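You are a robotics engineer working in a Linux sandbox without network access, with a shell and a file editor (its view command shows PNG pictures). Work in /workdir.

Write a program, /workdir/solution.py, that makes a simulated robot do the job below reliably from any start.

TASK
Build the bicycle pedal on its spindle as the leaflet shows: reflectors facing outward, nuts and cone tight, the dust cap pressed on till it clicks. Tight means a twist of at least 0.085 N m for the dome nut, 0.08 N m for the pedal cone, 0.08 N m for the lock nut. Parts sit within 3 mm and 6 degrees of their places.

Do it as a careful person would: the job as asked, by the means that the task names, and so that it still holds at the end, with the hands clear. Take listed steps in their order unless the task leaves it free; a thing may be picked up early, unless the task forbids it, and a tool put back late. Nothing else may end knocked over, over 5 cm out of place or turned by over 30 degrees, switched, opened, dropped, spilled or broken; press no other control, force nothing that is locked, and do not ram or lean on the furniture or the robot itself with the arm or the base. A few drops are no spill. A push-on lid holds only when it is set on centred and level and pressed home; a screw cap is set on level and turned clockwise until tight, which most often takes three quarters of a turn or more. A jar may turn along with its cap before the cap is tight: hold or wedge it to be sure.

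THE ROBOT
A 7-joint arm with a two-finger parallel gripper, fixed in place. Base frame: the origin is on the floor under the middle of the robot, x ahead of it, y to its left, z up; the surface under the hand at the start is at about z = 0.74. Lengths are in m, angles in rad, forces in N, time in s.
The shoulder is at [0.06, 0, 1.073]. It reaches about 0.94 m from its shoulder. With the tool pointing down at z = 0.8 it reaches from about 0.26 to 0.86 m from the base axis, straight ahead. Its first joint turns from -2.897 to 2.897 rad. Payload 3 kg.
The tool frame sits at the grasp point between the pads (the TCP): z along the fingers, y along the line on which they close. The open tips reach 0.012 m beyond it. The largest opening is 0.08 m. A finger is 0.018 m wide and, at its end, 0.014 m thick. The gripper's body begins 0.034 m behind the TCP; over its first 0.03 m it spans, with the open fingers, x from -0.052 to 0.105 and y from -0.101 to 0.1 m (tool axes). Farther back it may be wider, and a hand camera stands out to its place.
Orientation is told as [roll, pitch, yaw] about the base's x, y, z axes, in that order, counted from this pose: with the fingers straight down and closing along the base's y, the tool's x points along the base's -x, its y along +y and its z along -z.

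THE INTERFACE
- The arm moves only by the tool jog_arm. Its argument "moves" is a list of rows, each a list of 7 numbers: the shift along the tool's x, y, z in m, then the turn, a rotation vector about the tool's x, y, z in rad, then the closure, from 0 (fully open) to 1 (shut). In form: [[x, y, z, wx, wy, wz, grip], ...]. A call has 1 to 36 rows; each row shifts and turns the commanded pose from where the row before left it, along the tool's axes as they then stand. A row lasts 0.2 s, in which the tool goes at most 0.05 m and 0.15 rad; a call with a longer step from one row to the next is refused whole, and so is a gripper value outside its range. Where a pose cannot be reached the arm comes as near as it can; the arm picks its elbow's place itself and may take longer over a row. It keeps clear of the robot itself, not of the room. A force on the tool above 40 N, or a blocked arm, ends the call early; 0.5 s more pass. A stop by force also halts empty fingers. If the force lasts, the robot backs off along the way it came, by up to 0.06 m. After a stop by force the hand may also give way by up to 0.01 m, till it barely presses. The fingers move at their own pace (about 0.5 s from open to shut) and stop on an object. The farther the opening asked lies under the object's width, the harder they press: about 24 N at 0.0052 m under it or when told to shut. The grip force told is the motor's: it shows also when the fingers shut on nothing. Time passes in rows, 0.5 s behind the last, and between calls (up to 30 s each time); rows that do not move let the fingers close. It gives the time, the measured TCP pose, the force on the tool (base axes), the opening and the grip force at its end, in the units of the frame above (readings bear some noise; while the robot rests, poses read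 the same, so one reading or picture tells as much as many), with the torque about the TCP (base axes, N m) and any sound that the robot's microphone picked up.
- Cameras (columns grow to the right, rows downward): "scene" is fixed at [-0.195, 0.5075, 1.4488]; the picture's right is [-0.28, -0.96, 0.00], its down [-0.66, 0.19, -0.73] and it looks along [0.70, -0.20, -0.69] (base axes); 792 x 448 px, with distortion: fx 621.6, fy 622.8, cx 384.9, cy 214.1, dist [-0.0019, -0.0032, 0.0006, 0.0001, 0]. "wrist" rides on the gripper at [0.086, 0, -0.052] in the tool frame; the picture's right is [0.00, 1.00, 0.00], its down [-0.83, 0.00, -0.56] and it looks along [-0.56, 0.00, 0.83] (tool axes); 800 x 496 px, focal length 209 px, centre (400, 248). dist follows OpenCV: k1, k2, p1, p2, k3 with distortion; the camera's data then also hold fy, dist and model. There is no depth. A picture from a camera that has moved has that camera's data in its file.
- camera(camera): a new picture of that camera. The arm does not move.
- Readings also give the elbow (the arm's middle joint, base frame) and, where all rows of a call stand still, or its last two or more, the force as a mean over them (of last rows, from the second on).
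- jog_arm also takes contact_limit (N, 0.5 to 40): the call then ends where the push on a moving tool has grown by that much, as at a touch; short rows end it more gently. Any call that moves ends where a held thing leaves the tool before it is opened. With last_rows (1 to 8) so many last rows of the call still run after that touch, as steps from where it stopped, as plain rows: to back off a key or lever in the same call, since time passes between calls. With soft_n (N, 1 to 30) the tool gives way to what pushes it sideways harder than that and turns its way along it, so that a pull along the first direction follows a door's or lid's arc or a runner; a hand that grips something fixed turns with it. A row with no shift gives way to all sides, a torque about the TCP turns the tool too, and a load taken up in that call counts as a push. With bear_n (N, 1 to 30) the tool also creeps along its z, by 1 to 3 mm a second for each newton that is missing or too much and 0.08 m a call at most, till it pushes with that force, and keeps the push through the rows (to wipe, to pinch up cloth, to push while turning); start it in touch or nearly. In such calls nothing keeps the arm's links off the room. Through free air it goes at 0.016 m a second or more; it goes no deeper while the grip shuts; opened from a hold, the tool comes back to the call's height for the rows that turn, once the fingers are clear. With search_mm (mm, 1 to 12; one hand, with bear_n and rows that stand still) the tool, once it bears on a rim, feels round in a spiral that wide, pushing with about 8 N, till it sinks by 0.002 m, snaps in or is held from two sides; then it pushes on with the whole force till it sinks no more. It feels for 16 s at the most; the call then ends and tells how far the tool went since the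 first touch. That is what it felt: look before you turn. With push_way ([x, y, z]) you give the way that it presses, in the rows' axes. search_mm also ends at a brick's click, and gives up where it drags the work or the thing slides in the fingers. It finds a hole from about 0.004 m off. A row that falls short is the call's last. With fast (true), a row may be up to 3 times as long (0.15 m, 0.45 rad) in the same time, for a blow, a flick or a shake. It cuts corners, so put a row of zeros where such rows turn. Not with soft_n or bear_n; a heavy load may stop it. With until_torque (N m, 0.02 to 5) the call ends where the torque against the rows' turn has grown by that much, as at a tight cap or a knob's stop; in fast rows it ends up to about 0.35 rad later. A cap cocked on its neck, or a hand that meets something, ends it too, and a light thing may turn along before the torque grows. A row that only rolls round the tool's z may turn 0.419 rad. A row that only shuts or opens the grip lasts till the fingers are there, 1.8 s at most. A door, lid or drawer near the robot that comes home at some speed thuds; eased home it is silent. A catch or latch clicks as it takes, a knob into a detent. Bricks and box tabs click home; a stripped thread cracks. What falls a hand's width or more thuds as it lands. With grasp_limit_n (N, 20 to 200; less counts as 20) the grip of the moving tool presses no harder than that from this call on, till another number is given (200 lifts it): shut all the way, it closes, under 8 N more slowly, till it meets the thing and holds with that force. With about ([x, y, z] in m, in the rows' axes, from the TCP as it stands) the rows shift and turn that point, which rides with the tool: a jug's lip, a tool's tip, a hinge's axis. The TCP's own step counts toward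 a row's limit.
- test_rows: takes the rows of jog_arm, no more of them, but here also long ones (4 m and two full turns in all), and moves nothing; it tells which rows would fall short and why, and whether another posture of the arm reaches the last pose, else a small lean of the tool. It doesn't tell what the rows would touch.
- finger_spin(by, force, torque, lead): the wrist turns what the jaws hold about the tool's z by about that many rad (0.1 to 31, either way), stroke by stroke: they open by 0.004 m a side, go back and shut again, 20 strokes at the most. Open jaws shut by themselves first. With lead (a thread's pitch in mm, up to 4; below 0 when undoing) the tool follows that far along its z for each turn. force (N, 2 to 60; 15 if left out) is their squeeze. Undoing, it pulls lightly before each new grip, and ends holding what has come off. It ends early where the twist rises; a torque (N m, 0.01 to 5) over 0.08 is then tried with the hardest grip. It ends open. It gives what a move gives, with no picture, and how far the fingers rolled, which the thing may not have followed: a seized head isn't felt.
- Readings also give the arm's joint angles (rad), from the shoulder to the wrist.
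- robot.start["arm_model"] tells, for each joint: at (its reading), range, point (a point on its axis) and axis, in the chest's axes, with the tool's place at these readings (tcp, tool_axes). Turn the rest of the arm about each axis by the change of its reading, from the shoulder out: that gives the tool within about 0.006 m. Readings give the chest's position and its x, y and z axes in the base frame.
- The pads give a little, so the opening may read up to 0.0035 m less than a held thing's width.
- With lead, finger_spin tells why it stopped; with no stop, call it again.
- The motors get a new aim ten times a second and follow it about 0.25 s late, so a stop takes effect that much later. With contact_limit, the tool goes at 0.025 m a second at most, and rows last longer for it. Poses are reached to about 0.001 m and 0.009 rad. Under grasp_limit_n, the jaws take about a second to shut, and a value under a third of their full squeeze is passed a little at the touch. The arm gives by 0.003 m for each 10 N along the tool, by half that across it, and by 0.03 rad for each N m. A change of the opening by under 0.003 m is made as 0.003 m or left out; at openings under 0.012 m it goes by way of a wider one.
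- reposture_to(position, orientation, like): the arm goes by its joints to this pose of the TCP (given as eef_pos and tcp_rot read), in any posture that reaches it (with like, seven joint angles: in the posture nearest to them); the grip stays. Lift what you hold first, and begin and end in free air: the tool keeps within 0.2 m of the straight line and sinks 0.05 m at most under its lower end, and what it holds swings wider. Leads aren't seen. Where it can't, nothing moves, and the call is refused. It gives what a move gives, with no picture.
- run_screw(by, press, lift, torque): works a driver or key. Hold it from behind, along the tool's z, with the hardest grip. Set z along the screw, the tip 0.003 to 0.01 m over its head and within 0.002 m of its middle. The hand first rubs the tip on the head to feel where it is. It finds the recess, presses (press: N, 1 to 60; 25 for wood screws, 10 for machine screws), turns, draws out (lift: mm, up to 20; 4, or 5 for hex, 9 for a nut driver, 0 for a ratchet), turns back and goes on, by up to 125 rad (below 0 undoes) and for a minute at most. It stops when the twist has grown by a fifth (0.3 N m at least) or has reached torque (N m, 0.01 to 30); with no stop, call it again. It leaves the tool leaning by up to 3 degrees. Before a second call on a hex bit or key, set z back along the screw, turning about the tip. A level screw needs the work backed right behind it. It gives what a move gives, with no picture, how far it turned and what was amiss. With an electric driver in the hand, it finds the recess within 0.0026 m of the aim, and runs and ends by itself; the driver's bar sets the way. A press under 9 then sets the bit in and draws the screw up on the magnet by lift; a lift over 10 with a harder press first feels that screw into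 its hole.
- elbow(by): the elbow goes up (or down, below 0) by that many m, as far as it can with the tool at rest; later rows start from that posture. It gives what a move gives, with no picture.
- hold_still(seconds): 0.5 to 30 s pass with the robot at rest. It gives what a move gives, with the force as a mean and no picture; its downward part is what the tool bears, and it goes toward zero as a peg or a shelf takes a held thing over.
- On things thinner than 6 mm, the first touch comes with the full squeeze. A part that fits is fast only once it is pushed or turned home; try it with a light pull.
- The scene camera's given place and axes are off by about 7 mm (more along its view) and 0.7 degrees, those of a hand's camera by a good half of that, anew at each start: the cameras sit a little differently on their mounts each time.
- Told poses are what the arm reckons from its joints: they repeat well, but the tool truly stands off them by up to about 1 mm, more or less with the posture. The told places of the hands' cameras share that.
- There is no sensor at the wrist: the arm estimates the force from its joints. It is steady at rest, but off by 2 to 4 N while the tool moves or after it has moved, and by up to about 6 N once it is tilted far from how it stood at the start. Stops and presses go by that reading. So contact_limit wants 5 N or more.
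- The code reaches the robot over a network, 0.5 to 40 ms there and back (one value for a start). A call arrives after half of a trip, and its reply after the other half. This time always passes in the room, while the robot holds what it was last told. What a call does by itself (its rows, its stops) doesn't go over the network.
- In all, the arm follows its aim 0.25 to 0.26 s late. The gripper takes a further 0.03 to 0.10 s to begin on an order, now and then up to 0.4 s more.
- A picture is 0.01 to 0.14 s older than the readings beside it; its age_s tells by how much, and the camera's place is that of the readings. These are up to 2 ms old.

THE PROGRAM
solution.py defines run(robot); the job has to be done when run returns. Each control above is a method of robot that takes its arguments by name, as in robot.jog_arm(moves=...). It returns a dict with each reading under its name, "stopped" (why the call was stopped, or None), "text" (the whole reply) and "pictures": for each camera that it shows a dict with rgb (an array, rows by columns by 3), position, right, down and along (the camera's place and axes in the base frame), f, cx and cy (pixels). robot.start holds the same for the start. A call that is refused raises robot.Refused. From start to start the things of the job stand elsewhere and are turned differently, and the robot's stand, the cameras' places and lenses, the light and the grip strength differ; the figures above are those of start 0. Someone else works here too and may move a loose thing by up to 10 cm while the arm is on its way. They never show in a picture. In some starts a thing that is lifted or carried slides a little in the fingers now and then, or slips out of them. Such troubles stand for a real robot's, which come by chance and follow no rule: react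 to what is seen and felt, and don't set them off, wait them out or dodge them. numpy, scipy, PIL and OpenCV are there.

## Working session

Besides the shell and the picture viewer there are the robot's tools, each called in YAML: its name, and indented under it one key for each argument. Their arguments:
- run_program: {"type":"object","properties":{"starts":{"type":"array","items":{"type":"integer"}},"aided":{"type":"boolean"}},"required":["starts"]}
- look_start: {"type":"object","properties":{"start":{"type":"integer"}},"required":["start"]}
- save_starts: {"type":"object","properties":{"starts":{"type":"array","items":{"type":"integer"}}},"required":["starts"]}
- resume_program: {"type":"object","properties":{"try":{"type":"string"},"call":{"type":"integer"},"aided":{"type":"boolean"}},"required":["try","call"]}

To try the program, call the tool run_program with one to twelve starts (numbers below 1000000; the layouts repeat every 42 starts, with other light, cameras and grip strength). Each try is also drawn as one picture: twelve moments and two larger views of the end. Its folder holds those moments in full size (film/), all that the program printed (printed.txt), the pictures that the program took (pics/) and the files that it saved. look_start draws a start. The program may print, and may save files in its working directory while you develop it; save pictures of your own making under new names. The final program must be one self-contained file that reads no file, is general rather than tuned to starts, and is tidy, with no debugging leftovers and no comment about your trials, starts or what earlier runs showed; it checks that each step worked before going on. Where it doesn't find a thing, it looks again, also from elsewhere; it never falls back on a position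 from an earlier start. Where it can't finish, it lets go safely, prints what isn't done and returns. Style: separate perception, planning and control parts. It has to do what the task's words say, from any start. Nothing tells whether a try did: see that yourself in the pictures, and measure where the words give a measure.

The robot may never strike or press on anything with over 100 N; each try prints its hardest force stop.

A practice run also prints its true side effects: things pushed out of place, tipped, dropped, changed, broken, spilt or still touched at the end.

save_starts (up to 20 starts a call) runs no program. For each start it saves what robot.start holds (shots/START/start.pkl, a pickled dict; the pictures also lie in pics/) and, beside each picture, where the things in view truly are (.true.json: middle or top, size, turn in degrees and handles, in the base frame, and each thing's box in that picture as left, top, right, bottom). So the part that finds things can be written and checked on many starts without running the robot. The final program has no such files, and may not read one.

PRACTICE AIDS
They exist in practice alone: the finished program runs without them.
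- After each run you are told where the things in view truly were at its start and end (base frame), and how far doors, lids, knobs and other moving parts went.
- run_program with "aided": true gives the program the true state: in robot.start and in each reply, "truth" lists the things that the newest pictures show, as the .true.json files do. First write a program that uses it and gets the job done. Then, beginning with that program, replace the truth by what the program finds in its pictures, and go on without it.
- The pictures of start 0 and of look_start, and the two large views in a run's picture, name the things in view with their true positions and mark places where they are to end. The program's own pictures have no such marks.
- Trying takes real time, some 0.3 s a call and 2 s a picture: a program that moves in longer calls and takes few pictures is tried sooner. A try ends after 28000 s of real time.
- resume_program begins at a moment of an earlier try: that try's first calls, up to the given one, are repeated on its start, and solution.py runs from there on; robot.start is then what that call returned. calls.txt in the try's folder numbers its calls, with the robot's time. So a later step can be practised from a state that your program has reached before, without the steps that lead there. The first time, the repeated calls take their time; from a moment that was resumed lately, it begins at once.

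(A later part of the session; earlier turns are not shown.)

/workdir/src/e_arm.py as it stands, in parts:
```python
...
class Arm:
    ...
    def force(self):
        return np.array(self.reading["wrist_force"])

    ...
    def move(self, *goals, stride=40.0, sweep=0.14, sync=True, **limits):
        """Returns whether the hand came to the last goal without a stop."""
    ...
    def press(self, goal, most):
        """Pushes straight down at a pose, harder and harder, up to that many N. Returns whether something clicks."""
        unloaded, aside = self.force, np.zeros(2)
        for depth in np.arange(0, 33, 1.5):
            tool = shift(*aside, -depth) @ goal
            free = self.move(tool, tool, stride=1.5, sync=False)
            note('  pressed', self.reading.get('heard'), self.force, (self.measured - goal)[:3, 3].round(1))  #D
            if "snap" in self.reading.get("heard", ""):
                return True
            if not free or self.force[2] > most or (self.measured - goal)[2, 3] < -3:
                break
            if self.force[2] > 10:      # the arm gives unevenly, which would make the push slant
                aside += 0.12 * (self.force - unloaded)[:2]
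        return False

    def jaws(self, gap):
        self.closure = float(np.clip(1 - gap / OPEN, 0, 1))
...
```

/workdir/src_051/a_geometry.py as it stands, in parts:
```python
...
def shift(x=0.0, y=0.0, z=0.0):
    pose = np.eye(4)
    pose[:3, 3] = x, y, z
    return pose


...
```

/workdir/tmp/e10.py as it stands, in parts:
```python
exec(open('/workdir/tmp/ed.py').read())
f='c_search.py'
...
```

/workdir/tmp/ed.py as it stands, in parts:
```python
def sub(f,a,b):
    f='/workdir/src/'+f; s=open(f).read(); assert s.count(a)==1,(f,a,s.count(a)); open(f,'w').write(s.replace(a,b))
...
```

```bash
cd /workdir; cat src/f_workshop.py; cat src/a_kit.py
```

```text
# ======================================================================================
# Finding and fetching parts
# ======================================================================================

class Workshop:
    """Knows where things are, and fetches parts."""

    def __init__(self, arm):
        self.arm = arm
        self.stand = self.tray = self.leaflet = self.table = None
        self.evidence = self.background = None      # the survey's views: whole, and with the kit's parts left out
        self.other_leaflets, self.parts, self.failed_grasps = [], [], []
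        self.held = self.hold = self.taken_with = None

    def fixtures(self):
        things = (STAND, self.stand), (TRAY, self.tray), *product([LEAFLET], [self.leaflet, *self.other_leaflets])
        return [(shape, pose) for shape, pose in things if pose is not None]

    def obstacles(self, *but):
        return self.fixtures() + [(part.kind.shape, part.pose) for part in self.parts
                                  if not part.lost and part not in (self.held, *but)]

    def loose_parts(self, *but):
        return [part for part in self.parts if not (part.fitted or part.lost or part in (self.held, *but))]

    def screens(self, part):
        """The things that may hide a part from the camera."""
        at = self.arm.aim if part is self.held else part.pose
        return [(shape, pose) for shape, pose in self.obstacles(part) if norm((pose - at)[:2, 3]) < 130 + shape.radius]

    def room(self, *but):
        return Room(self.table, self.evidence, self.obstacles(*but), self.failed_grasps)

    def load(self):
        return [(self.held.kind.shape, self.hold)] if self.held else []

    def travel(self, goal):
        self.arm.go(*route(self.arm.aim, goal, self.arm.gap, self.obstacles(), self.load()))
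        if self.has_dropped():
            raise Dropped
        self.arm.raise_elbow()

    def look_from(self, tool):
        self.travel(tool)
        view = self.arm.look()
        view.hand += [(shape, view.tool @ hold) for shape, hold in self.load()]
        return view

    def look_at(self, place, twists):
        """Close views of a place, one for each twist with which the arm gets there."""
        arm, views = self.arm, []
        for twist in twists:
            for tool in islice(viewpoints(place, twist, arm.gap, self.obstacles()), 4):
                if arm.can_reach(*route(arm.aim, tool, arm.gap, self.obstacles())):
                    views.append(self.look_from(tool))
                    break
        return views

    def rise(self, height, stride=15):
        self.arm.go(drawn_in(shift(z=max(0, height - self.arm.aim[2, 3])) @ self.arm.aim, 4), stride=stride)

    # ---- Finding ----

    def first_views(self):
        """The pictures at the start, then ones from a sweep high over the tables."""
        pictures = self.arm.robot.start["pictures"]
        yield View(pictures["scene"])
        yield View(pictures["wrist"], self.arm.mount, self.arm.gap)
        first = bearing_of(self.arm.aim[:3, 3])
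        for bearing in (*np.arange(first, 1.9, 0.5), *np.arange(1.5, -1.9, -0.5)):
            self.arm.go(lookout(carry(upright(*SHOULDER, bearing), [520, 0, 0])))
            yield self.arm.look()

    def find_fixtures(self):
        """Finds the tray, the stand and the leaflet; returns the views from above that showed them."""
        self.rise(LOOKOUT_Z)
        for view in self.first_views():
            work = find_work(Evidence([view]), SHOULDER, 900, 0.6)
            if work:
                tray, stand = work
                near = np.sign(wrap(bearing_of(self.arm.aim[:3, 3]) - bearing_of(stand[:3, 3]))) or 1
                views = [self.look_from(lookout(stand[:3, 3], 130 * side)) for side in (near, -near)]
                evidence = Evidence(views)
                work = find_work(evidence, tray[:3, 3], 150, 0.8)
                if work:
                    self.tray, self.stand = work
                    self.leaflet = find_leaflet(evidence, self.stand)
                    return views
        raise Unfinished("the stand and the tray of the pedal's kit were not found")

    def beside_stand(self, side):
        place = self.stand[:3, 3] + carry(turn(z=yaw_of(self.leaflet)), [270 * side, -20, 190])
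        return within_reach(place, bearing_of(place))

    def survey(self):
        """Looks at the stand from all round, which also shows how the hand camera sits, and finds the parts."""
        far = self.find_fixtures()
        side = np.sign(wrap(bearing_of(self.arm.aim[:3, 3]) - bearing_of(self.stand[:3, 3]))) or 1
        far.append(self.look_from(self.beside_stand(side)))
        place = self.stand[:3, 3] + [0, 0, 170]
        near = [self.look_from(drawn_in(tool_pose(place, bearing_of(place) + twist) @ shift(x=-15)))
                for twist in np.radians([-100, -45, 10, 65, 120, 180])]
        far.append(self.look_from(self.beside_stand(-side)))
        self.stand, self.arm.mount, score = calibrate(refined(Evidence(near), STAND_PATTERN, self.stand), near, far)
        note('stand', ps(self.stand), 'cal %.2f' % score, (inv(CAMERA_MOUNT) @ self.arm.mount)[:3, 3].round(1))  #D
        if score < 0.6 * SHARP:
            raise Setback("the pictures of the stand do not agree")
        for view in near + far:
            view.clarity = self.arm.clarity = min(1, score / SHARP)
        self.evidence = Evidence(near + far)
        self.leaflet = refined(self.evidence, LEAFLET_PATTERN, self.leaflet)
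        self.other_leaflets = other_leaflets(self.evidence, self.leaflet)
        note('others', *map(ps, self.other_leaflets))  #D
        self.tray = fit_pose(TRAY, refined(self.evidence, TRAY_PATTERN, self.tray), near + far, ON_TABLE, COARSE)
        note('tray', ps(self.tray), 'leaflet', ps(self.leaflet))  #D
        self.parts = [Part(kind, self.tray @ place, place, stowed=True) for kind, place in TRAY_PLACES]
        self.parts += [Part(kind, self.stand, lost=True) for kind in LOOSE_KINDS]
        self.table = table_top(self.evidence, self.stand[:3, 3])
        for _ in range(2):      # the parts that are found first may hide others in some of the views
            find_parts(near + far, self.parts, self.stand[:3, 3], self.table, self.obstacles())
        self.background = Evidence(near + far, self.obstacles()[len(self.fixtures()):])

    def follow_tray(self, views):
        """Follows the tray if it has been moved, with the parts that are still in it."""
        before, self.tray = self.tray, follow_tray(self.tray, views)
        for part in self.parts:
            if part.stowed and (part.lost or self.tray is not before):
                pose, score = settle(part.kind, [self.tray @ part.place], views, self.screens(part))
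                note(' tray', ps(self.tray), part.kind.name, part.lost, '%.2f' % score)  #D
                if score > SEEN or not part.lost:
                    part.pose, part.lost = pose if score > SEEN else self.tray @ part.place, False

    def check_neighbours(self, views, place):
        """A falling part may knock others. Returns the loose parts round a place that are no longer where they were."""
        near = [part for part in self.loose_parts() if not part.stowed and norm(part.pose[:2, 3] - place[:2]) < 130]
        for part in near:
            pose, score = settle(part.kind, [part.pose], views, self.screens(part))
            note(' neighbour', part.kind.name, 'moved %.1f %.2f' % (norm((pose - part.pose)[:3, 3]), score))  #D
            part.pose, part.lost = pose if score > SEEN else part.pose, 0 < score <= SEEN
        return [part for part in near if part.lost]

    def leads(self, part, views, centre, radius):
        """Places where the colour of a lost part shows anew, and the evidence for them."""
        steel = part.kind.colour == "steel"     # which does not show against the end plate
        evidence = Evidence(views, [thing for thing in self.obstacles()[2:] if steel or not is_ground(*thing)])
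        ground = self.room().ground(grid(centre, radius, 3))
        return fresh_patches(evidence, self.background, part.kind, ground, self.table), evidence

    def sighting(self, part, views, place):
        """The pose that a lost part most likely has, near a place or back in the tray, and the merit of that."""
        seeds, evidence = self.leads(part, views, place, 130)
        options = list(stray_sightings(evidence, self.background, part.kind, seeds[:8], self.table, self.obstacles()))
        if part.place is not None:
            options.append(stowed_sighting(part, self.tray, views, self.obstacles()))
        return best_of(options)

    def tours(self):
        """Ever more views for the search: none, two from high up, then those of two rounds lower down."""
        around = carry(upright(*self.stand[:3, 3], yaw_of(self.leaflet)),
                       [[0, -170, 0], [-220, -170, 0], [-220, 40, 0], [220, 40, 0], [220, -170, 0]])
        yield []
        yield [self.look_from(lookout(self.stand[:3, 3], 130 * side)) for side in SIDES]
        for places, twist in ((around, 0.3), (around[::-1], 2.4)):
            yield [view for place in places for view in self.look_at(place, [twist])]

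    def locate(self, part):
        """Searches for a lost part: where it was last known, then ever farther afield. Returns whether it is found."""
        views, visited, knocked, best = [], [], [], (None, 0.0)
        for tour in self.tours():
            views += tour
            places = list(self.leads(part, views, self.stand[:3, 3], 480)[0][:4]) if tour else [part.pose[:3, 3]]
            while places and best[1] < CERTAIN:
                place = on_table(places.pop(0))
                if any(norm(place - other) < 60 for other in visited):
                    continue
                visited.append(place)
                views += self.look_at(place, (0, 1.6, pi)) or [self.look_from(lookout(place))]
                self.follow_tray(views[-3:])
                if not part.lost:
                    return True
                knocked += [(other, views[-3:]) for other in self.check_neighbours(views[-3:], place)]
                pose, merit = self.sighting(part, views[-3:], place)
                note(' SIGHTING', part.kind.name, place.round(), pose is not None and ps(pose), '%.2f' % merit)  #D
                middle = on_table(carry(pose, part.kind.shape.middle)) if merit > LIKELY else place
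                if all(norm(middle - other) >= 60 for other in visited):
                    places.insert(0, middle)
                else:
                    best = best_of([best, (pose, merit)])
            if best[1] > (CONVINCING if tour else CERTAIN):
                break
        else:
            find_parts(views, [part], self.stand[:3, 3], self.table, self.obstacles())
        self.accept(part, *best)
        for other, near in knocked:
            self.accept(other, *self.sighting(other, near, other.pose[:3, 3]))
        return not part.lost

    def accept(self, part, pose, merit):
        if part.lost and merit > LIKELY:
            part.pose, part.lost = pose, False
            part.stowed = part.place is not None and norm((pose - self.tray @ part.place)[:3, 3]) < 3
            note(' accept', part.kind.name, ps(pose), '%.2f' % merit)  #D

    def confirm(self, part, views):
        """Checks that a part is where it was thought to be, and takes its pose anew.

        A faint match counts for more each time that a search has led back to the same spot.
        """
        guesses = [part.pose] if part.stowed else lookalikes(part.kind, part.pose)
        pose, score = settle(part.kind, guesses, views, self.screens(part))
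        note(' confirm', part.kind.name, ps(pose), 'moved %.1f' % norm((pose - part.pose)[:3, 3]), '%.2f' % score)  #D
        doubts = sum(norm(place - part.pose[:3, 3]) < 8 for place in part.missed_at)
        if score < SEEN * max(0.5, 1 - 0.15 * doubts):
            part.lost, part.missed_at = True, (*part.missed_at, part.pose[:3, 3])
            raise Setback(f"the {part.kind.name} is not where it was")
        part.pose = pose

    # ---- Fetching ----

    def pick(self, part, plan):
        """Takes a part with the grasp that plan() gives, planning anew if the part turns out to rest otherwise."""
        def as_expected(distance, angle):
            change = inv(expected) @ part.pose
            return norm(change[:3, 3]) < distance and norm(rotvec(change)) < angle

        arm, views = self.arm, []
        for distance in (1.5, 3, 5, 5):
            grasp, expected = plan(), part.pose
            if (not views or norm(rotvec(inv(arm.aim) @ grasp.tool)) > 0.3 or norm((arm.aim - grasp.tool)[:2, 3]) > 25
                    or abs(arm.gap - grasp.gap) > 3):
                self.rise(TABLE_Z + 110)
                arm.jaws(grasp.gap)
                views.append(self.look_from(drawn_in(shift(z=max(45, TABLE_Z + 110 - grasp.tool[2, 3])) @ grasp.tool)))
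                self.confirm(part, views)
            if as_expected(distance, distance / 30):
                arm.go(drawn_in(shift(z=26) @ part.pose @ inv(expected) @ grasp.tool, 4))
                views.append(arm.look())
                self.confirm(part, views)
                if as_expected(distance + 3, 0.2):
                    tool = part.pose @ inv(expected) @ grasp.tool
                    return self.grip(part, replace(grasp, tool=shift(z=max(0, (grasp.tool - tool)[2, 3])) @ tool))
        raise Setback(f"the pictures of the {part.kind.name} do not agree")

    def grip(self, part, grasp):
        """Lowers the open hand from over a part, closes it, looks how it holds the part, and lifts that."""
        arm, kind = self.arm, part.kind
        self.failed_grasps.append(grasp.tool)
        arm.reach_down(grasp.tool)
        arm.jaws(0)
        if not max(0.7 * min(kind.width, grasp.width) - 1, 1) < arm.gap < grasp.width + 3:
            part.lost = True
            raise Setback(f"the jaws closed to {arm.gap:.1f} mm on the {kind.name}")
        self.failed_grasps = []
        view = arm.look()
        tag(kind.name + ' gripped')  #D
        self.hold = hold_at_rest(kind, part.pose, view, self.screens(part))
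        self.held, self.taken_with, part.stowed = part, Grasp(view.tool, arm.gap), False
        note(' took', kind.name, 'gap %.1f' % arm.gap, 'lean %.0f twist %.0f' % (np.degrees(lean_of(arm.aim[2, :3])), np.degrees(twist_of(arm.aim))), 'hold', ps(POINTING_DOWN @ self.hold))  #D
        for tool in way_out(arm.aim, arm.gap, self.obstacles(), self.load()):
            note(' WAY OUT', (tool - arm.aim)[:3, 3].round())  #D
            arm.move(tool, stride=4, contact_limit=9)
        self.rise(arm.aim[2, 3] + 25)

    def has_dropped(self):
        return self.held and self.arm.gap < 0.4 * self.taken_with.width

    def check_hold(self):
        """Looks at how the part hangs in the fingers."""
        if self.has_dropped():
            raise Dropped
        self.hold = hold_in_flight(self.held.kind, self.hold, self.arm.look(), self.screens(self.held))

    def release(self, opening=10):
        part, self.held = self.held, None
        part.pose = self.arm.measured @ self.hold
        self.arm.jaws(self.arm.gap + opening)

    def landing(self, part, hold, width, spots, *via):
        """The best pose in which the arm can set a part down, coming by way of some others; or None."""
        room, start = self.room(part), (self.arm.aim, *via)[-1]
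        for _, tool in islice(landings(part, hold, width, spots, room), 12):
            way = route(start, drawn_in(shift(z=15) @ tool, 4), width, room.obstacles, [(part.kind.shape, hold)])
            if self.arm.can_reach(*via, *way, tool):
                return tool
        return None

    def put_down(self):
        """Leaves the held part on the table, upright or one step nearer to that; failing this, where it was taken."""
        arm, part = self.arm, self.held
        tool = self.landing(part, self.hold, arm.gap, self.room().free_spots(part.pose[:3, 3]))
        tool = self.taken_with.tool if tool is None else tool
        self.travel(drawn_in(shift(z=15) @ tool, 4))
        for _ in range(2):
            arm.move(shift(z=-0.5) @ tool, stride=1.5, contact_limit=6)
        self.release()
        self.rise(TABLE_Z + 120)
        note(' put down', part.kind.name, ps(part.pose), 'lean %.0f' % np.degrees(lean_of(arm.aim[2, :3])))  #D
        if tool is self.taken_with.tool:
            return
        if tilt_of(part.pose) < part.kind.steadiness + 0.1:
            part.pose = upright(*on_table(part.pose[:3, 3]), yaw_of(part.pose))
            part.lost = part.kind is REFLECTOR_KIND     # it topples easily, which a single view does not show
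        else:
            flat = laid_flat(part.kind, part.pose, ())
            part.pose, part.lost = flat, norm(rotvec(inv(flat) @ part.pose)) > 0.4

    def bring_closer(self, part, others=rescuing_grasps):
        """Moves a part to a free spot within easy reach."""
        def plan():
            spots = self.room(part).free_spots(part.pose[:3, 3])
            for grasp in islice(moving_grasps(part, spots, self.room(part), others), 25):
                way = route(self.arm.aim, drawn_in(shift(z=60) @ grasp.tool), grasp.gap, self.obstacles())
                if self.arm.can_reach(*way, grasp.tool) and self.landing(
                        part, inv(grasp.tool) @ part.pose, grasp.width, spots, *way) is not None:
                    return grasp
            raise NoGrasp(f"there is no way to take the {part.kind.name}")

        self.pick(part, plan)
        self.put_down()

    def make_room(self, part):
        """Moves aside the loose part that is most in the way of taking another."""
        loose = self.loose_parts(part)
        room, things = self.room(part, *loose), [(other.kind.shape, other.pose) for other in loose]
        grasp = next(moving_grasps(part, room.free_spots(part.pose[:3, 3]), room), None)
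        gaps = clearances(grasp.tool, grasp.gap, things)[1:] if grasp else ()
        if min(gaps, default=np.inf) > 10:
            raise NoGrasp(f"there is no way to take the {part.kind.name}")
        note(' MAKE ROOM', loose[gaps.argmin()].kind.name, gaps.min())  #D
        self.bring_closer(loose[gaps.argmin()])

    def rake(self, part):
        """Pushes a part that is beyond the hand's reach along the table, with a tread as the rake."""
        def plan():
            for grasp in fitting_grasps(tread, self.room(tread)):
                if any(raking_strokes(part, inv(grasp.tool) @ tread.pose, self.room(part, tread))):
                    return grasp
            raise NoGrasp(f"the {part.kind.name} is out of reach")

        arm = self.arm
        treads = [other for other in self.loose_parts(part) if other.kind is TREAD_KIND]
        if not treads:
            raise NoGrasp(f"the {part.kind.name} is out of reach")
        tread = min(treads, key=lambda tread: norm(tread.pose[:2, 3]))
        self.pick(tread, plan)
        for start, end in islice(raking_strokes(part, self.hold, self.room(part)), 1):
            note(' RAKE', ps(start), ps(end))  #D
            self.travel(drawn_in(shift(z=30) @ start, 4))
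            self.check_hold()
            arm.reach_down(start)
            part.pose, part.lost = shift(*(end - start)[:3, 3]) @ part.pose, True
            arm.move(end, stride=4, contact_limit=9)
            self.rise(arm.aim[2, 3] + 40)
        self.put_down()

    def drag(self, part):
        """Draws a part out of a corner, with a fingertip bearing on it."""
        arm = self.arm
        for above, start, end in islice(dragging_strokes(part, self.room(part)), 12):
            if arm.can_reach(*route(arm.aim, above, OPEN, self.obstacles()), start, end):
                note(' DRAG', ps(start), (end - start)[:3, 3].round())  #D
                self.rise(TABLE_Z + 110)
                arm.jaws(OPEN)
                self.travel(above)
                part.lost, self.failed_grasps = True, [start]
                arm.move(shift(z=4) @ start, stride=4, contact_limit=9)
                arm.move(shift(z=-4) @ start, shift(z=-4) @ start, stride=1.5, contact_limit=6)
                start, way = shift(z=-1.5) @ arm.aim, shift(*(end - start)[:3, 3])
                arm.move(start, start, sync=False)
                arm.move(way @ start, way @ start, stride=3, contact_limit=15)
                part.pose = way @ part.pose
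                return self.rise(arm.aim[2, 3] + 40)
        raise NoGrasp(f"there is no way to take the {part.kind.name}")

    def make_accessible(self, part):
        """Does something about a part that cannot be taken for fitting as it rests."""
        remedies = self.bring_closer, self.make_room, self.rake, partial(self.bring_closer, others=searched_grasps)
        for remedy in (self.drag, *remedies) if len(self.failed_grasps) > 2 else (*remedies, self.drag):
            with suppress(NoGrasp):
                return remedy(part)
        raise NoGrasp(f"there is no way to take the {part.kind.name}")

    def fetch(self, part):
        """Ends with the part in the fingers, in a hold that suits its fitting."""
        def plan():
            grasp = next(fitting_grasps(part, self.room(part)), None)
            if grasp is None or len(self.failed_grasps) > 2:
                raise NoGrasp(f"the {part.kind.name} cannot be taken as it rests")
            return grasp

        if self.held:
            self.put_down()
        for _ in range(7):
            if part.lost and not self.locate(part):
                raise Unfinished(f"the {part.kind.name} is nowhere to be seen")
            try:
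                return self.pick(part, plan)
            except NoGrasp:
                self.make_accessible(part)
        raise Setback(f"the {part.kind.name} does not come to rest upright")

    def clear_the_way(self):
        """Brings closer those parts that are out of reach, or that the growing pedal would hem in."""
        def attempt(part):
            if self.held:
                self.put_down()
            room = Room(self.table, self.evidence, [*self.fixtures(), (WHOLE_PEDAL, self.stand)])
            with suppress(NoGrasp):
                for _ in range(4):
                    if (not part.lost or self.locate(part)) and not any(fitting_grasps(part, room)):
                        self.make_accessible(part)

        for part in self.parts:
            if part.place is None:
                self.persist(lambda: attempt(part))

    # ---- Mending ----

    def persist(self, action, attempts=10):
        """Repeats an action until it goes through, drawing the hand back after each setback."""
        for _ in range(attempts):
            try:
                return action()
            except Setback as setback:
                print(f"Setback: {setback}.")
                note('SETBACK', setback, self.arm.aim[:3, 3].round())  #D
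                self.draw_back()
        raise Unfinished("there were too many setbacks")

    def draw_back(self):
        """Lifts the hand clear, slowly in case it has caught on something, and takes note of a dropped part."""
        for _ in range(2):
            with suppress(Setback):
                if self.has_dropped():
                    self.held.pose, self.held.lost, self.held = self.arm.measured @ self.hold, True, None
                if not self.held and self.arm.closure == 1:
                    self.arm.jaws(self.arm.gap + 10)
                return self.rise(max(TABLE_Z + 170, self.arm.aim[2, 3] + 20), stride=6)

    def withdraw(self):
        """Leaves what the hand holds on the table, and lifts the hand clear of everything."""
        def attempt():
            if self.held:
                self.put_down()
            self.rise(LOOKOUT_Z)

        with suppress(Exception):
            self.persist(attempt, 3)


def resting(shape, *turns):
    """The poses of a shape that is turned in each of these ways and set on the ground."""
    poses = []
    for pose in turns:
        points = carry(pose, shape.skeleton)
        poses.append(shift(*-carry(pose, [0, 0, shape.middle[2]])[:2], -points[:, 2].min()) @ pose)
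    return (np.eye(4), *poses)


def lying(*spins, tip=pi / 2):
    return [turn(y=tip) @ turn(z=spin) for spin in spins]


def hollow_end(inner, outer):
    """Pairs of points on the foot of a round part: one in its hollow, one on the rim."""
    return np.stack([np.c_[polygon(radius, 12), np.zeros(12)] for radius in (inner, outer)], 1)


def tread_slot():
    """Pairs of points on a tread: one in the mouth of its slot, one on the face beside that."""
    front = [[[15, 2.5 * side, z], [15, 8.8 * side, z]] for side in SIDES for z in (15, 30, 45, 61, 63, 65)]
    return np.array(front + [[[9.7, y, 68], [5, y, 68]] for y in (-7, -5, -3, 3, 5, 7)])


def reflector_flanges():
    """Pairs of points on a reflector's front: one on a flange, which looks darker, and one on the lens beside it."""
    return np.array([[[1.4, 6.5 * side, z], [4.8, 2.5 * side, z]] for side in SIDES for z in range(18, 47, 7)])


ALL_ROUND, QUARTERS = tuple(np.arange(24) * pi / 12), tuple(np.arange(4) * pi / 2)


@dataclass(frozen=True, eq=False)
class Kind:
    """A kind of part, and how the hand holds it. Headings are the hand's, counted from the part's x."""
    name: str
    shape: Shape
    colour: str
    period: float               # turn about its bore after which it looks the same; 0 if it is round
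    bore: float                 # radius of the hole or hollow in its top
    width: float                # between the jaws
    grip_height: float          # of the TCP over its foot, when it is fitted
    headings: tuple             # with which it can be fitted
    rests: tuple                # ways in which it can rest on the table, upright first
    slant: float = 0.0          # how far the hand may lean when it is fitted
    steadiness: float = 0.03    # tilt from which it rights itself when it is let go
    spare_grips: tuple = ()     # headings and widths with which it can be moved, but not fitted
    two_ended: bool = False     # it looks much the same upside down, but has to be fitted the right way up
    reversible: bool = False    # it looks just the same upside down
    hollows: np.ndarray = ()    # pairs of points whose contrast tells its ends and sides apart

    @property
    def grips(self):
        return [(heading, self.width) for heading in self.headings] + list(self.spare_grips)

    @property
    def tall(self):
        return self.grip_height > 40


RACE_KIND = Kind("ball race", RACE, "speckled", 0, 5, 18.6, 12.3, ALL_ROUND, resting(RACE, *lying(0)), slant=0.15,
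                 steadiness=0.5, reversible=True)
FRAME_KIND = Kind("frame", FRAME, "steel", pi, 10, 24, 80, tuple(np.radians([-15, 15, 165, 195])),
                  resting(FRAME, *lying(pi / 2 - 0.09, pi / 2 + 0.09, tip=1.614), turn(y=pi)), steadiness=0.08,
                  spare_grips=(*((heading + pi / 4, 24) for heading in QUARTERS), (pi / 2, 61), (-pi / 2, 61)))
TREAD_KIND = Kind("tread", TREAD, "black", 2 * pi, 0, 24, 70, (pi, 0), resting(TREAD, *lying(0)), steadiness=0.08,
                  spare_grips=tuple((a, 24 * abs(np.cos(a)) + 27 * abs(np.sin(a))) for a in ALL_ROUND),
                  two_ended=True, hollows=tread_slot())
REFLECTOR_KIND = Kind("reflector", REFLECTOR, "orange", 2 * pi, 0, 15.8, 59, (pi, 0),
                      resting(REFLECTOR, *lying(0, pi / 2)), slant=0.1, spare_grips=((pi / 2, 6.2), (-pi / 2, 6.2)),
                      reversible=True, hollows=reflector_flanges())
PLATE_KIND = Kind("end plate", PLATE, "steel", pi, 13, 31, 8, (0, pi), resting(PLATE), slant=0.1, reversible=True)
DOME_KIND = Kind("dome nut", DOME, "brass", 0, 0, 14, 12.8, ALL_ROUND, resting(DOME, *lying(0)), steadiness=0.35,
                 two_ended=True)
CONE_KIND = Kind("cone", CONE, "dark steel", 0, 0, 20, 12.8, ALL_ROUND, resting(CONE, *lying(0)), steadiness=0.35,
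                 two_ended=True)
LOCK_NUT_KIND = Kind("lock nut", LOCK_NUT, "steel", pi / 3, 4.8, 14, 12.8, ALL_ROUND[::4],
                     resting(LOCK_NUT, *lying(pi / 6)), steadiness=0.5, reversible=True,
                     spare_grips=tuple((a, 16) for a in ALL_ROUND))
CAP_KIND = Kind("dust cap", CAP, "black", 0, 0, 30, 32, ALL_ROUND, resting(CAP, *lying(0)), steadiness=0.3,
                two_ended=True, hollows=hollow_end(9, 13.5))

LOOSE_KINDS = (FRAME_KIND, TREAD_KIND, TREAD_KIND, CAP_KIND, CONE_KIND, DOME_KIND, DOME_KIND, LOCK_NUT_KIND)
TRAY_PLACES = ((RACE_KIND, upright(91.5, 1.5, 20)), (RACE_KIND, upright(84.5, 64.5, 20)),
               (REFLECTOR_KIND, upright(13, 64.5, 10)), (REFLECTOR_KIND, upright(-33, 64.5, 10, pi)),
               (PLATE_KIND, upright(0, 0, 22)))


@dataclass(eq=False)
class Part:
    kind: Kind
    pose: np.ndarray                        # as last known
    place: np.ndarray = None                # where it comes in the tray, if it does
    stowed: bool = False                    # it is at that place
    lost: bool = False
    fitted: bool = False
    missed_at: tuple = ()                   # places where it was looked for in vain
    use_cost: Callable = lambda hold: 0     # how ill a hold suits its fitting
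```

```bash
cd /workdir; cat dev.py; cat lg.sh; ls runs | tail -20; sh lg.sh 051 "pressed" 60 | tail -70
```

```text
# ---- development helpers ----
import pickle,time
T0=time.time()
SHOTS=[]; LOG=open('log.txt','w')
class Spy:
    def __init__(s,robot): s.r=robot; s.start=robot.start; s.Refused=robot.Refused; s.last=robot.start; s.n=0
    def __getattr__(s,name):
        def call(**kw):
            d=getattr(s.r,name)(**kw); s.n+=1
            if name=='camera':
                p=dict(d['pictures'][kw['camera']]); p['tag']=str(s.n); p['cam']=kw['camera']; p['read']={k:v for k,v in s.last.items() if k not in('pictures','truth')}; p['truth']=d.get('truth'); p['mount']=s.arm.mount; del p['rgb']; SHOTS.append(p)
                LOG.write('%d camera %s shot %d\n'%(s.n,kw['camera'],len(SHOTS)-1))
            else:
                if 'eef_pos' in d: s.last=d
                LOG.write('%d r%.0f %s %s %s\n'%(s.n,time.time()-T0,name,{k:(len(v) if k=='moves' else v) for k,v in kw.items()},brief(d)))
            LOG.flush(); return d
        return call
def brief(d):
    if 'eef_pos' not in d: return d['text']
    x={k:v for k,v in d.items() if k not in ('stopped','text','time','eef_pos','tcp_rot','wrist_force','moment','finger_gap','grasp_force','joint angles','elbow',"joints allow a turn about the tool's z of",'chest position','chest axes','pictures','truth','mean force','arm_model')}
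    return 't%.0f %s %s F%s M%s g%.1f/%.0f %s'%(d['time'],np.round(np.array(d['eef_pos'])*1000,1),d['tcp_rot'],d['wrist_force'],d['moment'],d['finger_gap']*1000,d['grasp_force'],'q%.2f '%d['joint angles'][2]+str(x).replace('; the commanded pose now lies on the row\'s line, as far along as the tool got','').replace('the force on the tool changed by as much as was asked','touch') if x else 'q%.2f'%d['joint angles'][2])
def dump(): pickle.dump(SHOTS,open('shots.pkl','wb'))
def tag(t): SHOTS[-1]['tag']=t
def ps(T): return '(%.2f %.2f %.2f yaw %.1f tilt %.1f %.1f)'%(*T[:3,3],np.degrees(yaw_of(T)),np.degrees(T[0,2]),np.degrees(T[1,2]))

def note(*a): LOG.write('# '+' '.join(map(str,a))+'\n'); LOG.flush()
D=np.radians
cv2.setNumThreads(1)
DROPS=0
STOP=99
def inject(asm,step):
    """practice only: let go of the part somewhere early on its way"""
    shop,arm=asm.shop,asm.arm
    if len(asm.done)>=STOP: raise Unfinished('practice stop')
    rng=np.random.default_rng(int(abs(shop.stand[0,3]))*100+len(asm.done))
    if rng.random()>DROPS*(1.3 if step.kind.tall else .8)/13: return
    def travel(goal):
        if not (shop.held is step.part and norm((goal-shop.stand)[:2,3])<60): return Workshop.travel(shop,goal)
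        del shop.travel
        rows,poses=arm.rows_to(route(arm.aim,goal,arm.gap,shop.obstacles(),shop.load()),40,.14)
        k=int(rng.integers(0,min(12,max(1,len(rows)-3)))); rows=[[0.]*6+[1.]]*2+rows[:k+2]
        rows=[r[:6]+[1-(arm.gap+12)/OPEN if i>=k else 1.] for i,r in enumerate(rows)]
        arm.reading=arm.call('jog_arm',moves=rows); arm.aim=arm.measured; arm.jaws(0)
        note('INJECTED',step.name,k,arm.aim[:3,3].round()); raise Dropped
    shop.travel=travel
# usage: lg.sh run_start [from-regex] [lines]
grep "^#" runs/$1/log.txt | grep -v "lead\|tray\|edges\|elbow\|at rest\|in flight\|seen tread\|#  frame\|orange\|  line\|flat\|spin 0\|found\|pressed" | awk -v r="${2:-.}" '$0~r{p=1} p' | sed -E 's/([0-9])\.[0-9]+ /\1 /; s/([0-9])\.[0-9][0-9] /\1 /; s/([0-9])\.[0-9][0-9] yaw/\1 yaw/; s/^# *//' | cut -c1-110 | head -${3:-40}
050_start1061
050_start1062
050_start1063
050_start1064
050_start1065
050_start1066
050_start1067
051_start1068
051_start1069
051_start1070
051_start1071
051_start1072
051_start1073
051_start1074
051_start1075
051_start1076
051_start1077
051_start1078
051_start1079
052_start1056grep: runs/051/log.txt: No such file or directory
```

```bash
cd /workdir; for r in 051_start1068 051_start1070 051_start1075; do echo == $r; awk '/STEP dust cap/{p=1} p' runs/$r/log.txt | awk '/lowered to/{p=1} p' | cut -c1-200 | head -36; done
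```

```text
== 051_start1068
#   lowered to [0.14 0.67 7.25] [ 0.1 -0.4  0.4] True
683 r2627 jog_arm {'moves': 4, 'contact_limit': 7} t1666 [289.7 642.8 892.6] [0.005, -0.003, 2.108] F[0.2, -0.5, 0.7] M[-0.33, -0.12, -0.02] g28.7/44 q-0.01 {'stopped in row 4': "touch"}
#   lowered to [0.14 0.77 7.25] [ 0.2 -0.5  0.7] True
684 camera wrist shot 130
#   in flight: change [-0.04  0.06  0.06] [-0. -0.  0.] 0.65 0.65 <- 0.64
685 r2630 jog_arm {'moves': 3} t1668 [290.7 642.3 893.9] [0.005, -0.003, 2.108] F[0.7, 0.2, 0.4] M[-0.21, 0.12, 0.06] g28.7/43 q-0.01
686 r2631 jog_arm {'moves': 3} t1669 [289.3 642.2 893.7] [0.005, -0.003, 2.108] F[-0.1, 0.6, 0.4] M[-0.26, 0.04, 0.09] g28.7/44 q-0.01
687 r2632 jog_arm {'moves': 3} t1670 [290.4 641.5 893.8] [0.005, -0.003, 2.108] F[-0.4, 0.8, 0.7] M[-0.27, -0.12, 0.15] g28.7/44 q-0.01
688 r2633 jog_arm {'moves': 3} t1671 [290.7 642.6 894.1] [0.005, -0.003, 2.108] F[0.0, -0.4, -0.2] M[0.0, -0.11, 0.17] g28.7/44 q-0.01
#   line [-0.56 -0.56]
689 r2637 jog_arm {'moves': 6, 'contact_limit': 7} t1673 [289.6 642.  887.4] [0.005, -0.003, 2.108] F[0.6, -0.3, -0.1] M[-0.15, -0.09, 0.2] g28.7/44 q-0.01
#   lowered to [ 0.14 -0.21  2.06] [ 0.6 -0.3 -0.1] False
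690 r2642 jog_arm {'moves': 4} t1674 [289.8 642.5 887.2] [0.004, -0.003, 2.108] F[0.4, -1.2, 5.0] M[-0.23, -0.08, 0.2] g28.7/44 q-0.00
#   pressed None [ 0.4 -1.2  5. ] [0.2 0.8 3. ]
691 r2646 jog_arm {'moves': 3} t1676 [290.1 642.6 887.4] [0.004, -0.003, 2.108] F[-0.2, -2.4, 8.4] M[-0.16, -0.05, 0.07] g28.7/44 q-0.00
#   pressed None [-0.2 -2.4  8.4] [0.5 0.9 3.2]
692 r2650 jog_arm {'moves': 3} t1677 [290.  642.5 887.3] [0.002, -0.005, 2.108] F[0.2, -2.2, 9.7] M[-0.15, -0.06, 0.07] g28.7/44 q-0.00
#   pressed None [ 0.2 -2.2  9.7] [0.4 0.8 3.1]
693 r2655 jog_arm {'moves': 3} t1678 [290.  642.6 887.2] [0.002, -0.005, 2.108] F[0.0, -2.5, 11.2] M[-0.16, -0.05, 0.07] g28.7/44 q-0.00
#   pressed None [ 0.  -2.5 11.2] [0.4 0.9 3. ]
694 r2659 jog_arm {'moves': 3} t1679 [289.7 642.5 886.2] [0.005, -0.005, 2.109] F[-0.2, -4.0, 14.6] M[-0.28, 0.1, 0.08] g28.7/43 q-0.00 {'heard': 'snap'}
#   pressed snap [-0.2 -4.  14.6] [0.1 0.8 2. ]
695 r2662 jog_arm {'moves': 1} t1680 [289.7 642.4 886.2] [0.005, -0.003, 2.11] F[0.9, -0.3, 0.3] M[-0.18, 0.05, 0.07] g36.6/0 q-0.00
696 r2663 jog_arm {'moves': 4} t1682 [289.4 641.8 911.7] [0.005, -0.003, 2.11] F[0.4, 0.7, 0.3] M[-0.27, -0.09, 0.06] g36.6/0 q0.00
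697 r2664 jog_arm {'moves': 5} t1683 [284.7 657.4 912. ] [0.002, 0.0, 1.833] F[-1.2, 0.9, 1.8] M[-0.17, -0.13, -0.01] g36.6/0 q-0.03
698 camera wrist shot 131
699 r2666 jog_arm {'moves': 18} t1688 [303.5 638.6 911.4] [-0.002, 0.0, -0.262] F[-0.5, -0.4, 1.9] M[-0.11, -0.14, 0.18] g36.6/0 q-0.41
700 camera wrist shot 132
#  frame (0.04 0.21 38.05 yaw 0.1 tilt -0.2 -0.1)
#   edges 0.68 0.66 [0.94 1.  ]
#  seen tread (-0.99 0.13 0.17 yaw 1.8 tilt -0.1 0.1) 0.84
#   edges 0.76 0.72 [1.   0.87]
#  seen tread (0.07 0.29 -0.04 yaw -0.8 tilt -0.0 -0.0) 0.88
#   edges 0.65 0.65 [0.99 0.96]
#  seen dust cap (-0.20 -0.07 -0.06 yaw -0.0 tilt 0.1 0.0) 0.82
701 r2676 jog_arm {'moves': 12} t1695 [ 303.9  639.  1065.2] [-0.002, 0.0, -0.262] F[-1.8, 2.5, 0.5] M[-0.37, -0.24, 0.07] g36.6/0 q-0.43
== 051_start1070
#   lowered to [-0.02  0.16  1.99] [ 1.7 -1.6  0.7] False
527 r2342 jog_arm {'moves': 4} t1391 [607.3 351.6 887.9] [0.004, -0.005, 1.318] F[2.1, -1.4, 3.4] M[-0.04, -0.01, -0.07] g28.7/29 q-0.12
#   pressed None [ 2.1 -1.4  3.4] [-0.   0.   2.3]
528 r2346 jog_arm {'moves': 3} t1392 [607.6 351.8 887.9] [0.004, -0.005, 1.318] F[1.0, -1.6, 6.9] M[-0.09, -0.04, -0.07] g28.7/29 q-0.12
#   pressed None [ 1.  -1.6  6.9] [0.3 0.2 2.3]
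529 r2350 jog_arm {'moves': 3} t1393 [607.7 351.9 887.8] [0.001, -0.007, 1.318] F[0.8, -1.7, 8.6] M[-0.11, -0.05, -0.07] g28.7/29 q-0.12
#   pressed None [ 0.8 -1.7  8.6] [0.4 0.3 2.2]
530 r2355 jog_arm {'moves': 3} t1394 [608.1 352.3 887.7] [0.001, -0.007, 1.318] F[0.1, -2.2, 12.2] M[-0.12, -0.01, -0.07] g28.7/29 q-0.12
#   pressed None [ 0.1 -2.2 12.2] [0.8 0.7 2.1]
531 r2359 jog_arm {'moves': 3} t1396 [608.5 352.5 887.6] [0.001, -0.009, 1.318] F[-0.2, -2.6, 13.8] M[-0.05, 0.01, -0.08] g28.7/29 q-0.12
#   pressed None [-0.2 -2.6 13.8] [1.2 0.9 2. ]
532 r2364 jog_arm {'moves': 3} t1397 [609.  352.9 887.4] [0.0, -0.011, 1.317] F[-0.6, -2.5, 16.6] M[-0.02, -0.01, -0.1] g28.7/29 q-0.12
#   pressed None [-0.6 -2.5 16.6] [1.7 1.3 1.8]
533 r2369 jog_arm {'moves': 3} t1398 [609.1 353.  887.3] [0.0, -0.011, 1.317] F[-1.1, -3.0, 18.6] M[-0.02, 0.0, -0.1] g28.7/30 q-0.12
#   pressed None [-1.1 -3.  18.6] [1.8 1.4 1.7]
534 r2373 jog_arm {'moves': 3} t1399 [608.8 352.2 885.7] [-0.002, -0.012, 1.317] F[-1.2, -2.9, 19.8] M[-0.15, -0.07, -0.12] g28.7/29 q-0.12 {'heard': 'snap'}
#   pressed snap [-1.2 -2.9 19.8] [1.5 0.6 0.1]
535 r2378 jog_arm {'moves': 1} t1400 [609.2 352.2 885.2] [-0.002, -0.011, 1.317] F[0.9, -0.6, -0.8] M[-0.14, 0.0, -0.11] g36.7/0 q-0.12
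536 r2378 jog_arm {'moves': 4} t1402 [607.2 351.8 911.5] [0.005, -0.007, 1.318] F[1.6, -0.6, -0.1] M[-0.04, 0.19, -0.22] g36.7/0 q-0.12
537 r2379 jog_arm {'moves': 5} t1403 [615.  363.9 911.7] [0.002, 0.0, 1.044] F[0.8, -1.6, 0.0] M[-0.12, 0.03, -0.06] g36.7/0 q-0.15
538 camera wrist shot 98
539 r2382 jog_arm {'moves': 18} t1407 [615.7 337.8 912.1] [0.0, 0.004, -1.051] F[0.2, 1.6, 0.2] M[-0.34, 0.02, -0.13] g36.7/0 q-0.50
540 r2382 elbow {'by': 0.2} t1408 [615.5 338.  912.2] [0.0, 0.002, -1.049] F[0.1, 0.6, -0.1] M[-0.26, 0.07, -0.18] g36.7/0 q-0.37 {'out of reach, approached as far as the arm can': 'row 1'}
#   elbow 61 -> 45 [-0.2  0.   0.3]
541 camera wrist shot 99
#  frame (-0.01 1.15 38.50 yaw 0.9 tilt -0.1 -0.2)
#   edges 0.71 0.63 [0.92 1.  ]
#  seen tread (-0.53 -0.33 0.02 yaw 0.8 tilt -0.1 -0.1) 0.86
#   edges 0.70 0.65 [1.   0.98]
#  seen tread (-0.40 0.28 0.01 yaw -1.3 tilt -0.2 0.0) 0.85
#   edges 0.58 0.58 [0.91 0.9 ]
#  seen dust cap (-0.06 -0.05 -0.36 yaw -0.0 tilt -0.0 -0.1) 0.79
542 r2392 jog_arm {'moves': 12} t1416 [ 615.3  337.9 1064.5] [0.0, 0.002, -1.049] F[2.7, -0.5, -0.5] M[-0.02, 0.37, -0.14] g36.7/0 q-0.40
== 051_start1075
#   lowered to [-0.11  0.34  2.45] [-1.   1.3 -0.4] False
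561 r2544 jog_arm {'moves': 4} t1525 [324.7 606.5 888. ] [-0.002, -0.005, 1.867] F[-2.6, 1.8, 4.4] M[-0.08, -0.13, 0.0] g28.7/23 q0.04
#   pressed None [-2.6  1.8  4.4] [0.3 0.4 2.8]
562 r2548 jog_arm {'moves': 3} t1526 [324.6 606.7 887.9] [-0.003, -0.005, 1.866] F[-1.3, 1.4, 6.1] M[-0.11, -0.14, 0.0] g28.7/23 q0.04
#   pressed None [-1.3  1.4  6.1] [0.2 0.6 2.7]
563 r2552 jog_arm {'moves': 3} t1528 [324.6 606.5 887.9] [-0.004, -0.007, 1.868] F[-1.8, 2.1, 7.6] M[-0.1, -0.15, 0.01] g28.7/23 q0.04
#   pressed None [-1.8  2.1  7.6] [0.2 0.4 2.7]
564 r2556 jog_arm {'moves': 3} t1529 [324.8 607.2 887.5] [-0.004, -0.007, 1.868] F[-2.2, 0.2, 11.4] M[-0.09, -0.19, -0.08] g28.7/24 q0.04
#   pressed None [-2.2  0.2 11.4] [0.4 1.1 2.3]
565 r2560 jog_arm {'moves': 3} t1530 [324.8 607.3 887.3] [-0.004, -0.009, 1.868] F[-2.4, 0.2, 12.6] M[-0.09, -0.2, -0.08] g28.7/23 q0.04
#   pressed None [-2.4  0.2 12.6] [0.4 1.2 2.1]
566 r2565 jog_arm {'moves': 3} t1531 [324.7 607.4 887.1] [-0.004, -0.009, 1.868] F[-3.0, -0.7, 15.0] M[-0.1, -0.18, -0.09] g28.7/23 q0.04
#   pressed None [-3.  -0.7 15. ] [0.3 1.3 1.9]
567 r2569 jog_arm {'moves': 3} t1532 [324.4 607.3 885.2] [-0.004, -0.009, 1.866] F[-2.5, -1.0, 16.2] M[-0.02, -0.1, -0.01] g28.7/23 q0.04 {'heard': 'snap'}
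#   pressed snap [-2.5 -1.  16.2] [-0.   1.2  0. ]
568 r2573 jog_arm {'moves': 1} t1534 [324.3 607.1 885.2] [-0.002, -0.009, 1.866] F[-1.7, 1.1, -0.2] M[-0.04, -0.19, 0.04] g36.7/0 q0.04
569 r2573 jog_arm {'moves': 4} t1535 [324.5 605.7 911.8] [0.003, 0.002, 1.866] F[-1.8, 0.5, -0.1] M[-0.1, -0.11, -0.11] g36.7/0 q0.05
570 r2574 jog_arm {'moves': 4} t1536 [320.2 621.5 912. ] [-0.004, 0.0, 1.827] F[-1.1, 0.5, -1.0] M[0.04, -0.19, 0.05] g36.7/0 q0.05
571 camera wrist shot 103
572 r2576 jog_arm {'moves': 18} t1540 [338.3 602.8 911.5] [0.003, 0.002, -0.267] F[-1.9, 1.1, -0.7] M[-0.11, -0.23, -0.02] g36.7/0 q-0.28
573 camera wrist shot 104
#  frame (-0.86 0.52 38.19 yaw 1.6 tilt 0.0 0.1)
#   edges 0.77 0.72 [1. 1.]
#  seen tread (-0.16 -0.31 0.00 yaw 2.3 tilt -0.0 -0.1) 0.88
#   edges 0.67 0.64 [1.  0.4]
#  seen tread (-0.74 0.54 0.06 yaw -2.0 tilt -0.1 0.1) 0.84
#   edges 0.58 0.58 [0.97 0.95]
#  seen dust cap (0.18 -0.55 -0.13 yaw 0.0 tilt 0.1 -0.1) 0.79
574 r2586 jog_arm {'moves': 12} t1548 [ 338.   602.2 1064.9] [0.003, 0.002, -0.267] F[-2.1, 1.7, -0.4] M[-0.1, -0.25, -0.08] g36.7/0 q-0.34
```

```bash
cd /workdir; cat > tmp/e1.py <<'E'
exec(open('tmp/ed.py').read())
sub('e_arm.py','''        """Pushes straight down at a pose, harder and harder, up to that many N. Returns whether something clicks."""''','''        """Pushes straight down at a pose, ever harder up to that many N, and eases off. Returns whether it clicked."""''')
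sub('e_arm.py','''            if "snap" in self.reading.get("heard", ""):
                return True
            if not free or self.force[2] > most or (self.measured - goal)[2, 3] < -3:
                break
''','''            clicked = "snap" in self.reading.get("heard", "")
            if clicked or not free or self.force[2] > most or (self.measured - goal)[2, 3] < -3:
                break
''')
sub('e_arm.py','''                aside += 0.12 * (self.force - unloaded)[:2]
        return False
''','''                aside += 0.12 * (self.force - unloaded)[:2]
        self.move(shift(z=(self.measured - goal)[2, 3]) @ goal, stride=3, sync=False)
        return clicked
''')
E
python3 tmp/e1.py; sed -n '/def press/,/def jaws/p' src/e_arm.py; sh mkfinal.sh; cat src/a_geometry.py | head -120
```

```text
    def press(self, goal, most):
        """Pushes straight down at a pose, ever harder up to that many N, and eases off. Returns whether it clicked."""
        unloaded, aside = self.force, np.zeros(2)
        for depth in np.arange(0, 33, 1.5):
            tool = shift(*aside, -depth) @ goal
            free = self.move(tool, tool, stride=1.5, sync=False)
            note('  pressed', self.reading.get('heard'), self.force, (self.measured - goal)[:3, 3].round(1))  #D
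            clicked = "snap" in self.reading.get("heard", "")
            if clicked or not free or self.force[2] > most or (self.measured - goal)[2, 3] < -3:
                break
            if self.force[2] > 10:      # the arm gives unevenly, which would make the push slant
                aside += 0.12 * (self.force - unloaded)[:2]
        self.move(shift(z=(self.measured - goal)[2, 3]) @ goal, stride=3, sync=False)
        return clicked

    def jaws(self, gap):
unused ['_', '__init__', '__str__', 'run']
undefined []
2559 lines; long: []
"""Builds the rubber-block bicycle pedal on its spindle.

Lengths are in mm, angles in rad, and poses are 4x4 matrices in the base frame.
"""
from contextlib import suppress
from dataclasses import dataclass, replace
from functools import cached_property, lru_cache, partial
from heapq import heapify, heappop, heappush
from itertools import chain, islice, product
from typing import Callable

import cv2
import numpy as np
from numpy import pi
from numpy.linalg import inv, norm
from scipy.ndimage import gaussian_filter1d
from scipy.spatial.transform import Rotation


# ======================================================================================
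# Geometry
# ======================================================================================

def shift(x=0.0, y=0.0, z=0.0):
    pose = np.eye(4)
    pose[:3, 3] = x, y, z
    return pose


def turn(x=0.0, y=0.0, z=0.0):
    pose = np.eye(4)
    pose[:3, :3] = Rotation.from_rotvec([x, y, z]).as_matrix()
    return pose


def make_pose(axes, place):
    pose = shift(*place)
    pose[:3, :3] = Rotation.from_matrix(axes).as_matrix()
    return pose


def upright(x, y, z, yaw=0.0):
    return shift(x, y, z) @ turn(z=yaw)


def carry(pose, points):
    return np.asarray(points) @ pose[:3, :3].T + pose[:3, 3]


def rotvec(pose):
    return Rotation.from_matrix(pose[:3, :3]).as_rotvec()


def yaw_of(pose):
    return np.arctan2(pose[1, 0], pose[0, 0])


def tilt_of(pose):
    return np.arccos(np.clip(pose[2, 2], -1, 1))


def wrap(angle, period=2 * pi):
    return (angle + period / 2) % period - period / 2


def polygon(radius, sides, x=0.0, y=0.0, phase=0.0):
    angles = phase + np.arange(sides) * 2 * pi / sides
    return np.c_[x + radius * np.cos(angles), y + radius * np.sin(angles)]


def rectangle(x0, x1, y0, y1):
    return np.array([[x0, y0], [x1, y0], [x1, y1], [x0, y1]], float)


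class Shape:
    """A rigid model: sampled sharp edges, upright round rods, balls, and convex solids that hide them."""

    def __init__(self):
        self.points, self.tangents, self.rods, self.balls, self.solids, self.corners = [], [], [], [], [], []

    def line(self, start, end, count):
        start, end = np.array(start, float), np.array(end, float)
        self.points += [start + t * (end - start) for t in (np.arange(count) + 1) / (count + 1)]
        self.tangents += [(end - start) / norm(end - start)] * count
        return self

    def arc(self, radius, z, angles, x=0.0, y=0.0):
        self.points += [[x + radius * np.cos(a), y + radius * np.sin(a), z] for a in angles]
        self.tangents += [[-np.sin(a), np.cos(a), 0] for a in angles]
        return self

    def ring(self, radius, z, count, x=0.0, y=0.0):
        return self.arc(radius, z, np.arange(count) * 2 * pi / count, x, y)

    def outline(self, corners, z, spacing):
        for a, b in zip(corners, np.roll(corners, -1, 0)):
            self.line([*a, z], [*b, z], max(2, round(norm(b - a) / spacing)))
        return self

    def solid(self, corners, z0, z1, pose=np.eye(4)):
        sides = np.roll(corners, -1, 0) - corners
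        normals = np.c_[sides[:, 1], -sides[:, 0]] / norm(sides, axis=1)[:, None]
        limits = np.r_[(normals * corners).sum(1), z1, -z0]
        normals = np.r_[np.c_[normals, np.zeros(len(normals))], [[0, 0, 1], [0, 0, -1]]] @ pose[:3, :3].T
        self.solids.append((normals, limits + normals @ pose[:3, 3]))
        self.corners.append(carry(pose, [[*corner, z] for z in (z0, z1) for corner in corners]))
        return self

    def uprights(self, corners, z0, z1, count):
        for corner in corners:
            self.line([*corner, z0], [*corner, z1], count)
        return self

    def rod(self, radius, z0, z1, count, x=0.0, y=0.0):
        self.rods.append((x, y, radius, np.linspace(z0, z1, count + 2)[1:-1]))
        return self.solid(polygon(radius, 16, x, y), z0, z1)

    def ball(self, radius, z):
        self.balls.append((radius, np.array([0, 0, z])))
        return self
```

```bash
cd /workdir; cp -r src src_053; cp solution.py tmp/final_053.py; python3 -c "import solution"; grep -n "note(\|tag(\|#D\|Spy\|open(" solution.py
```

```text
(no output)
```

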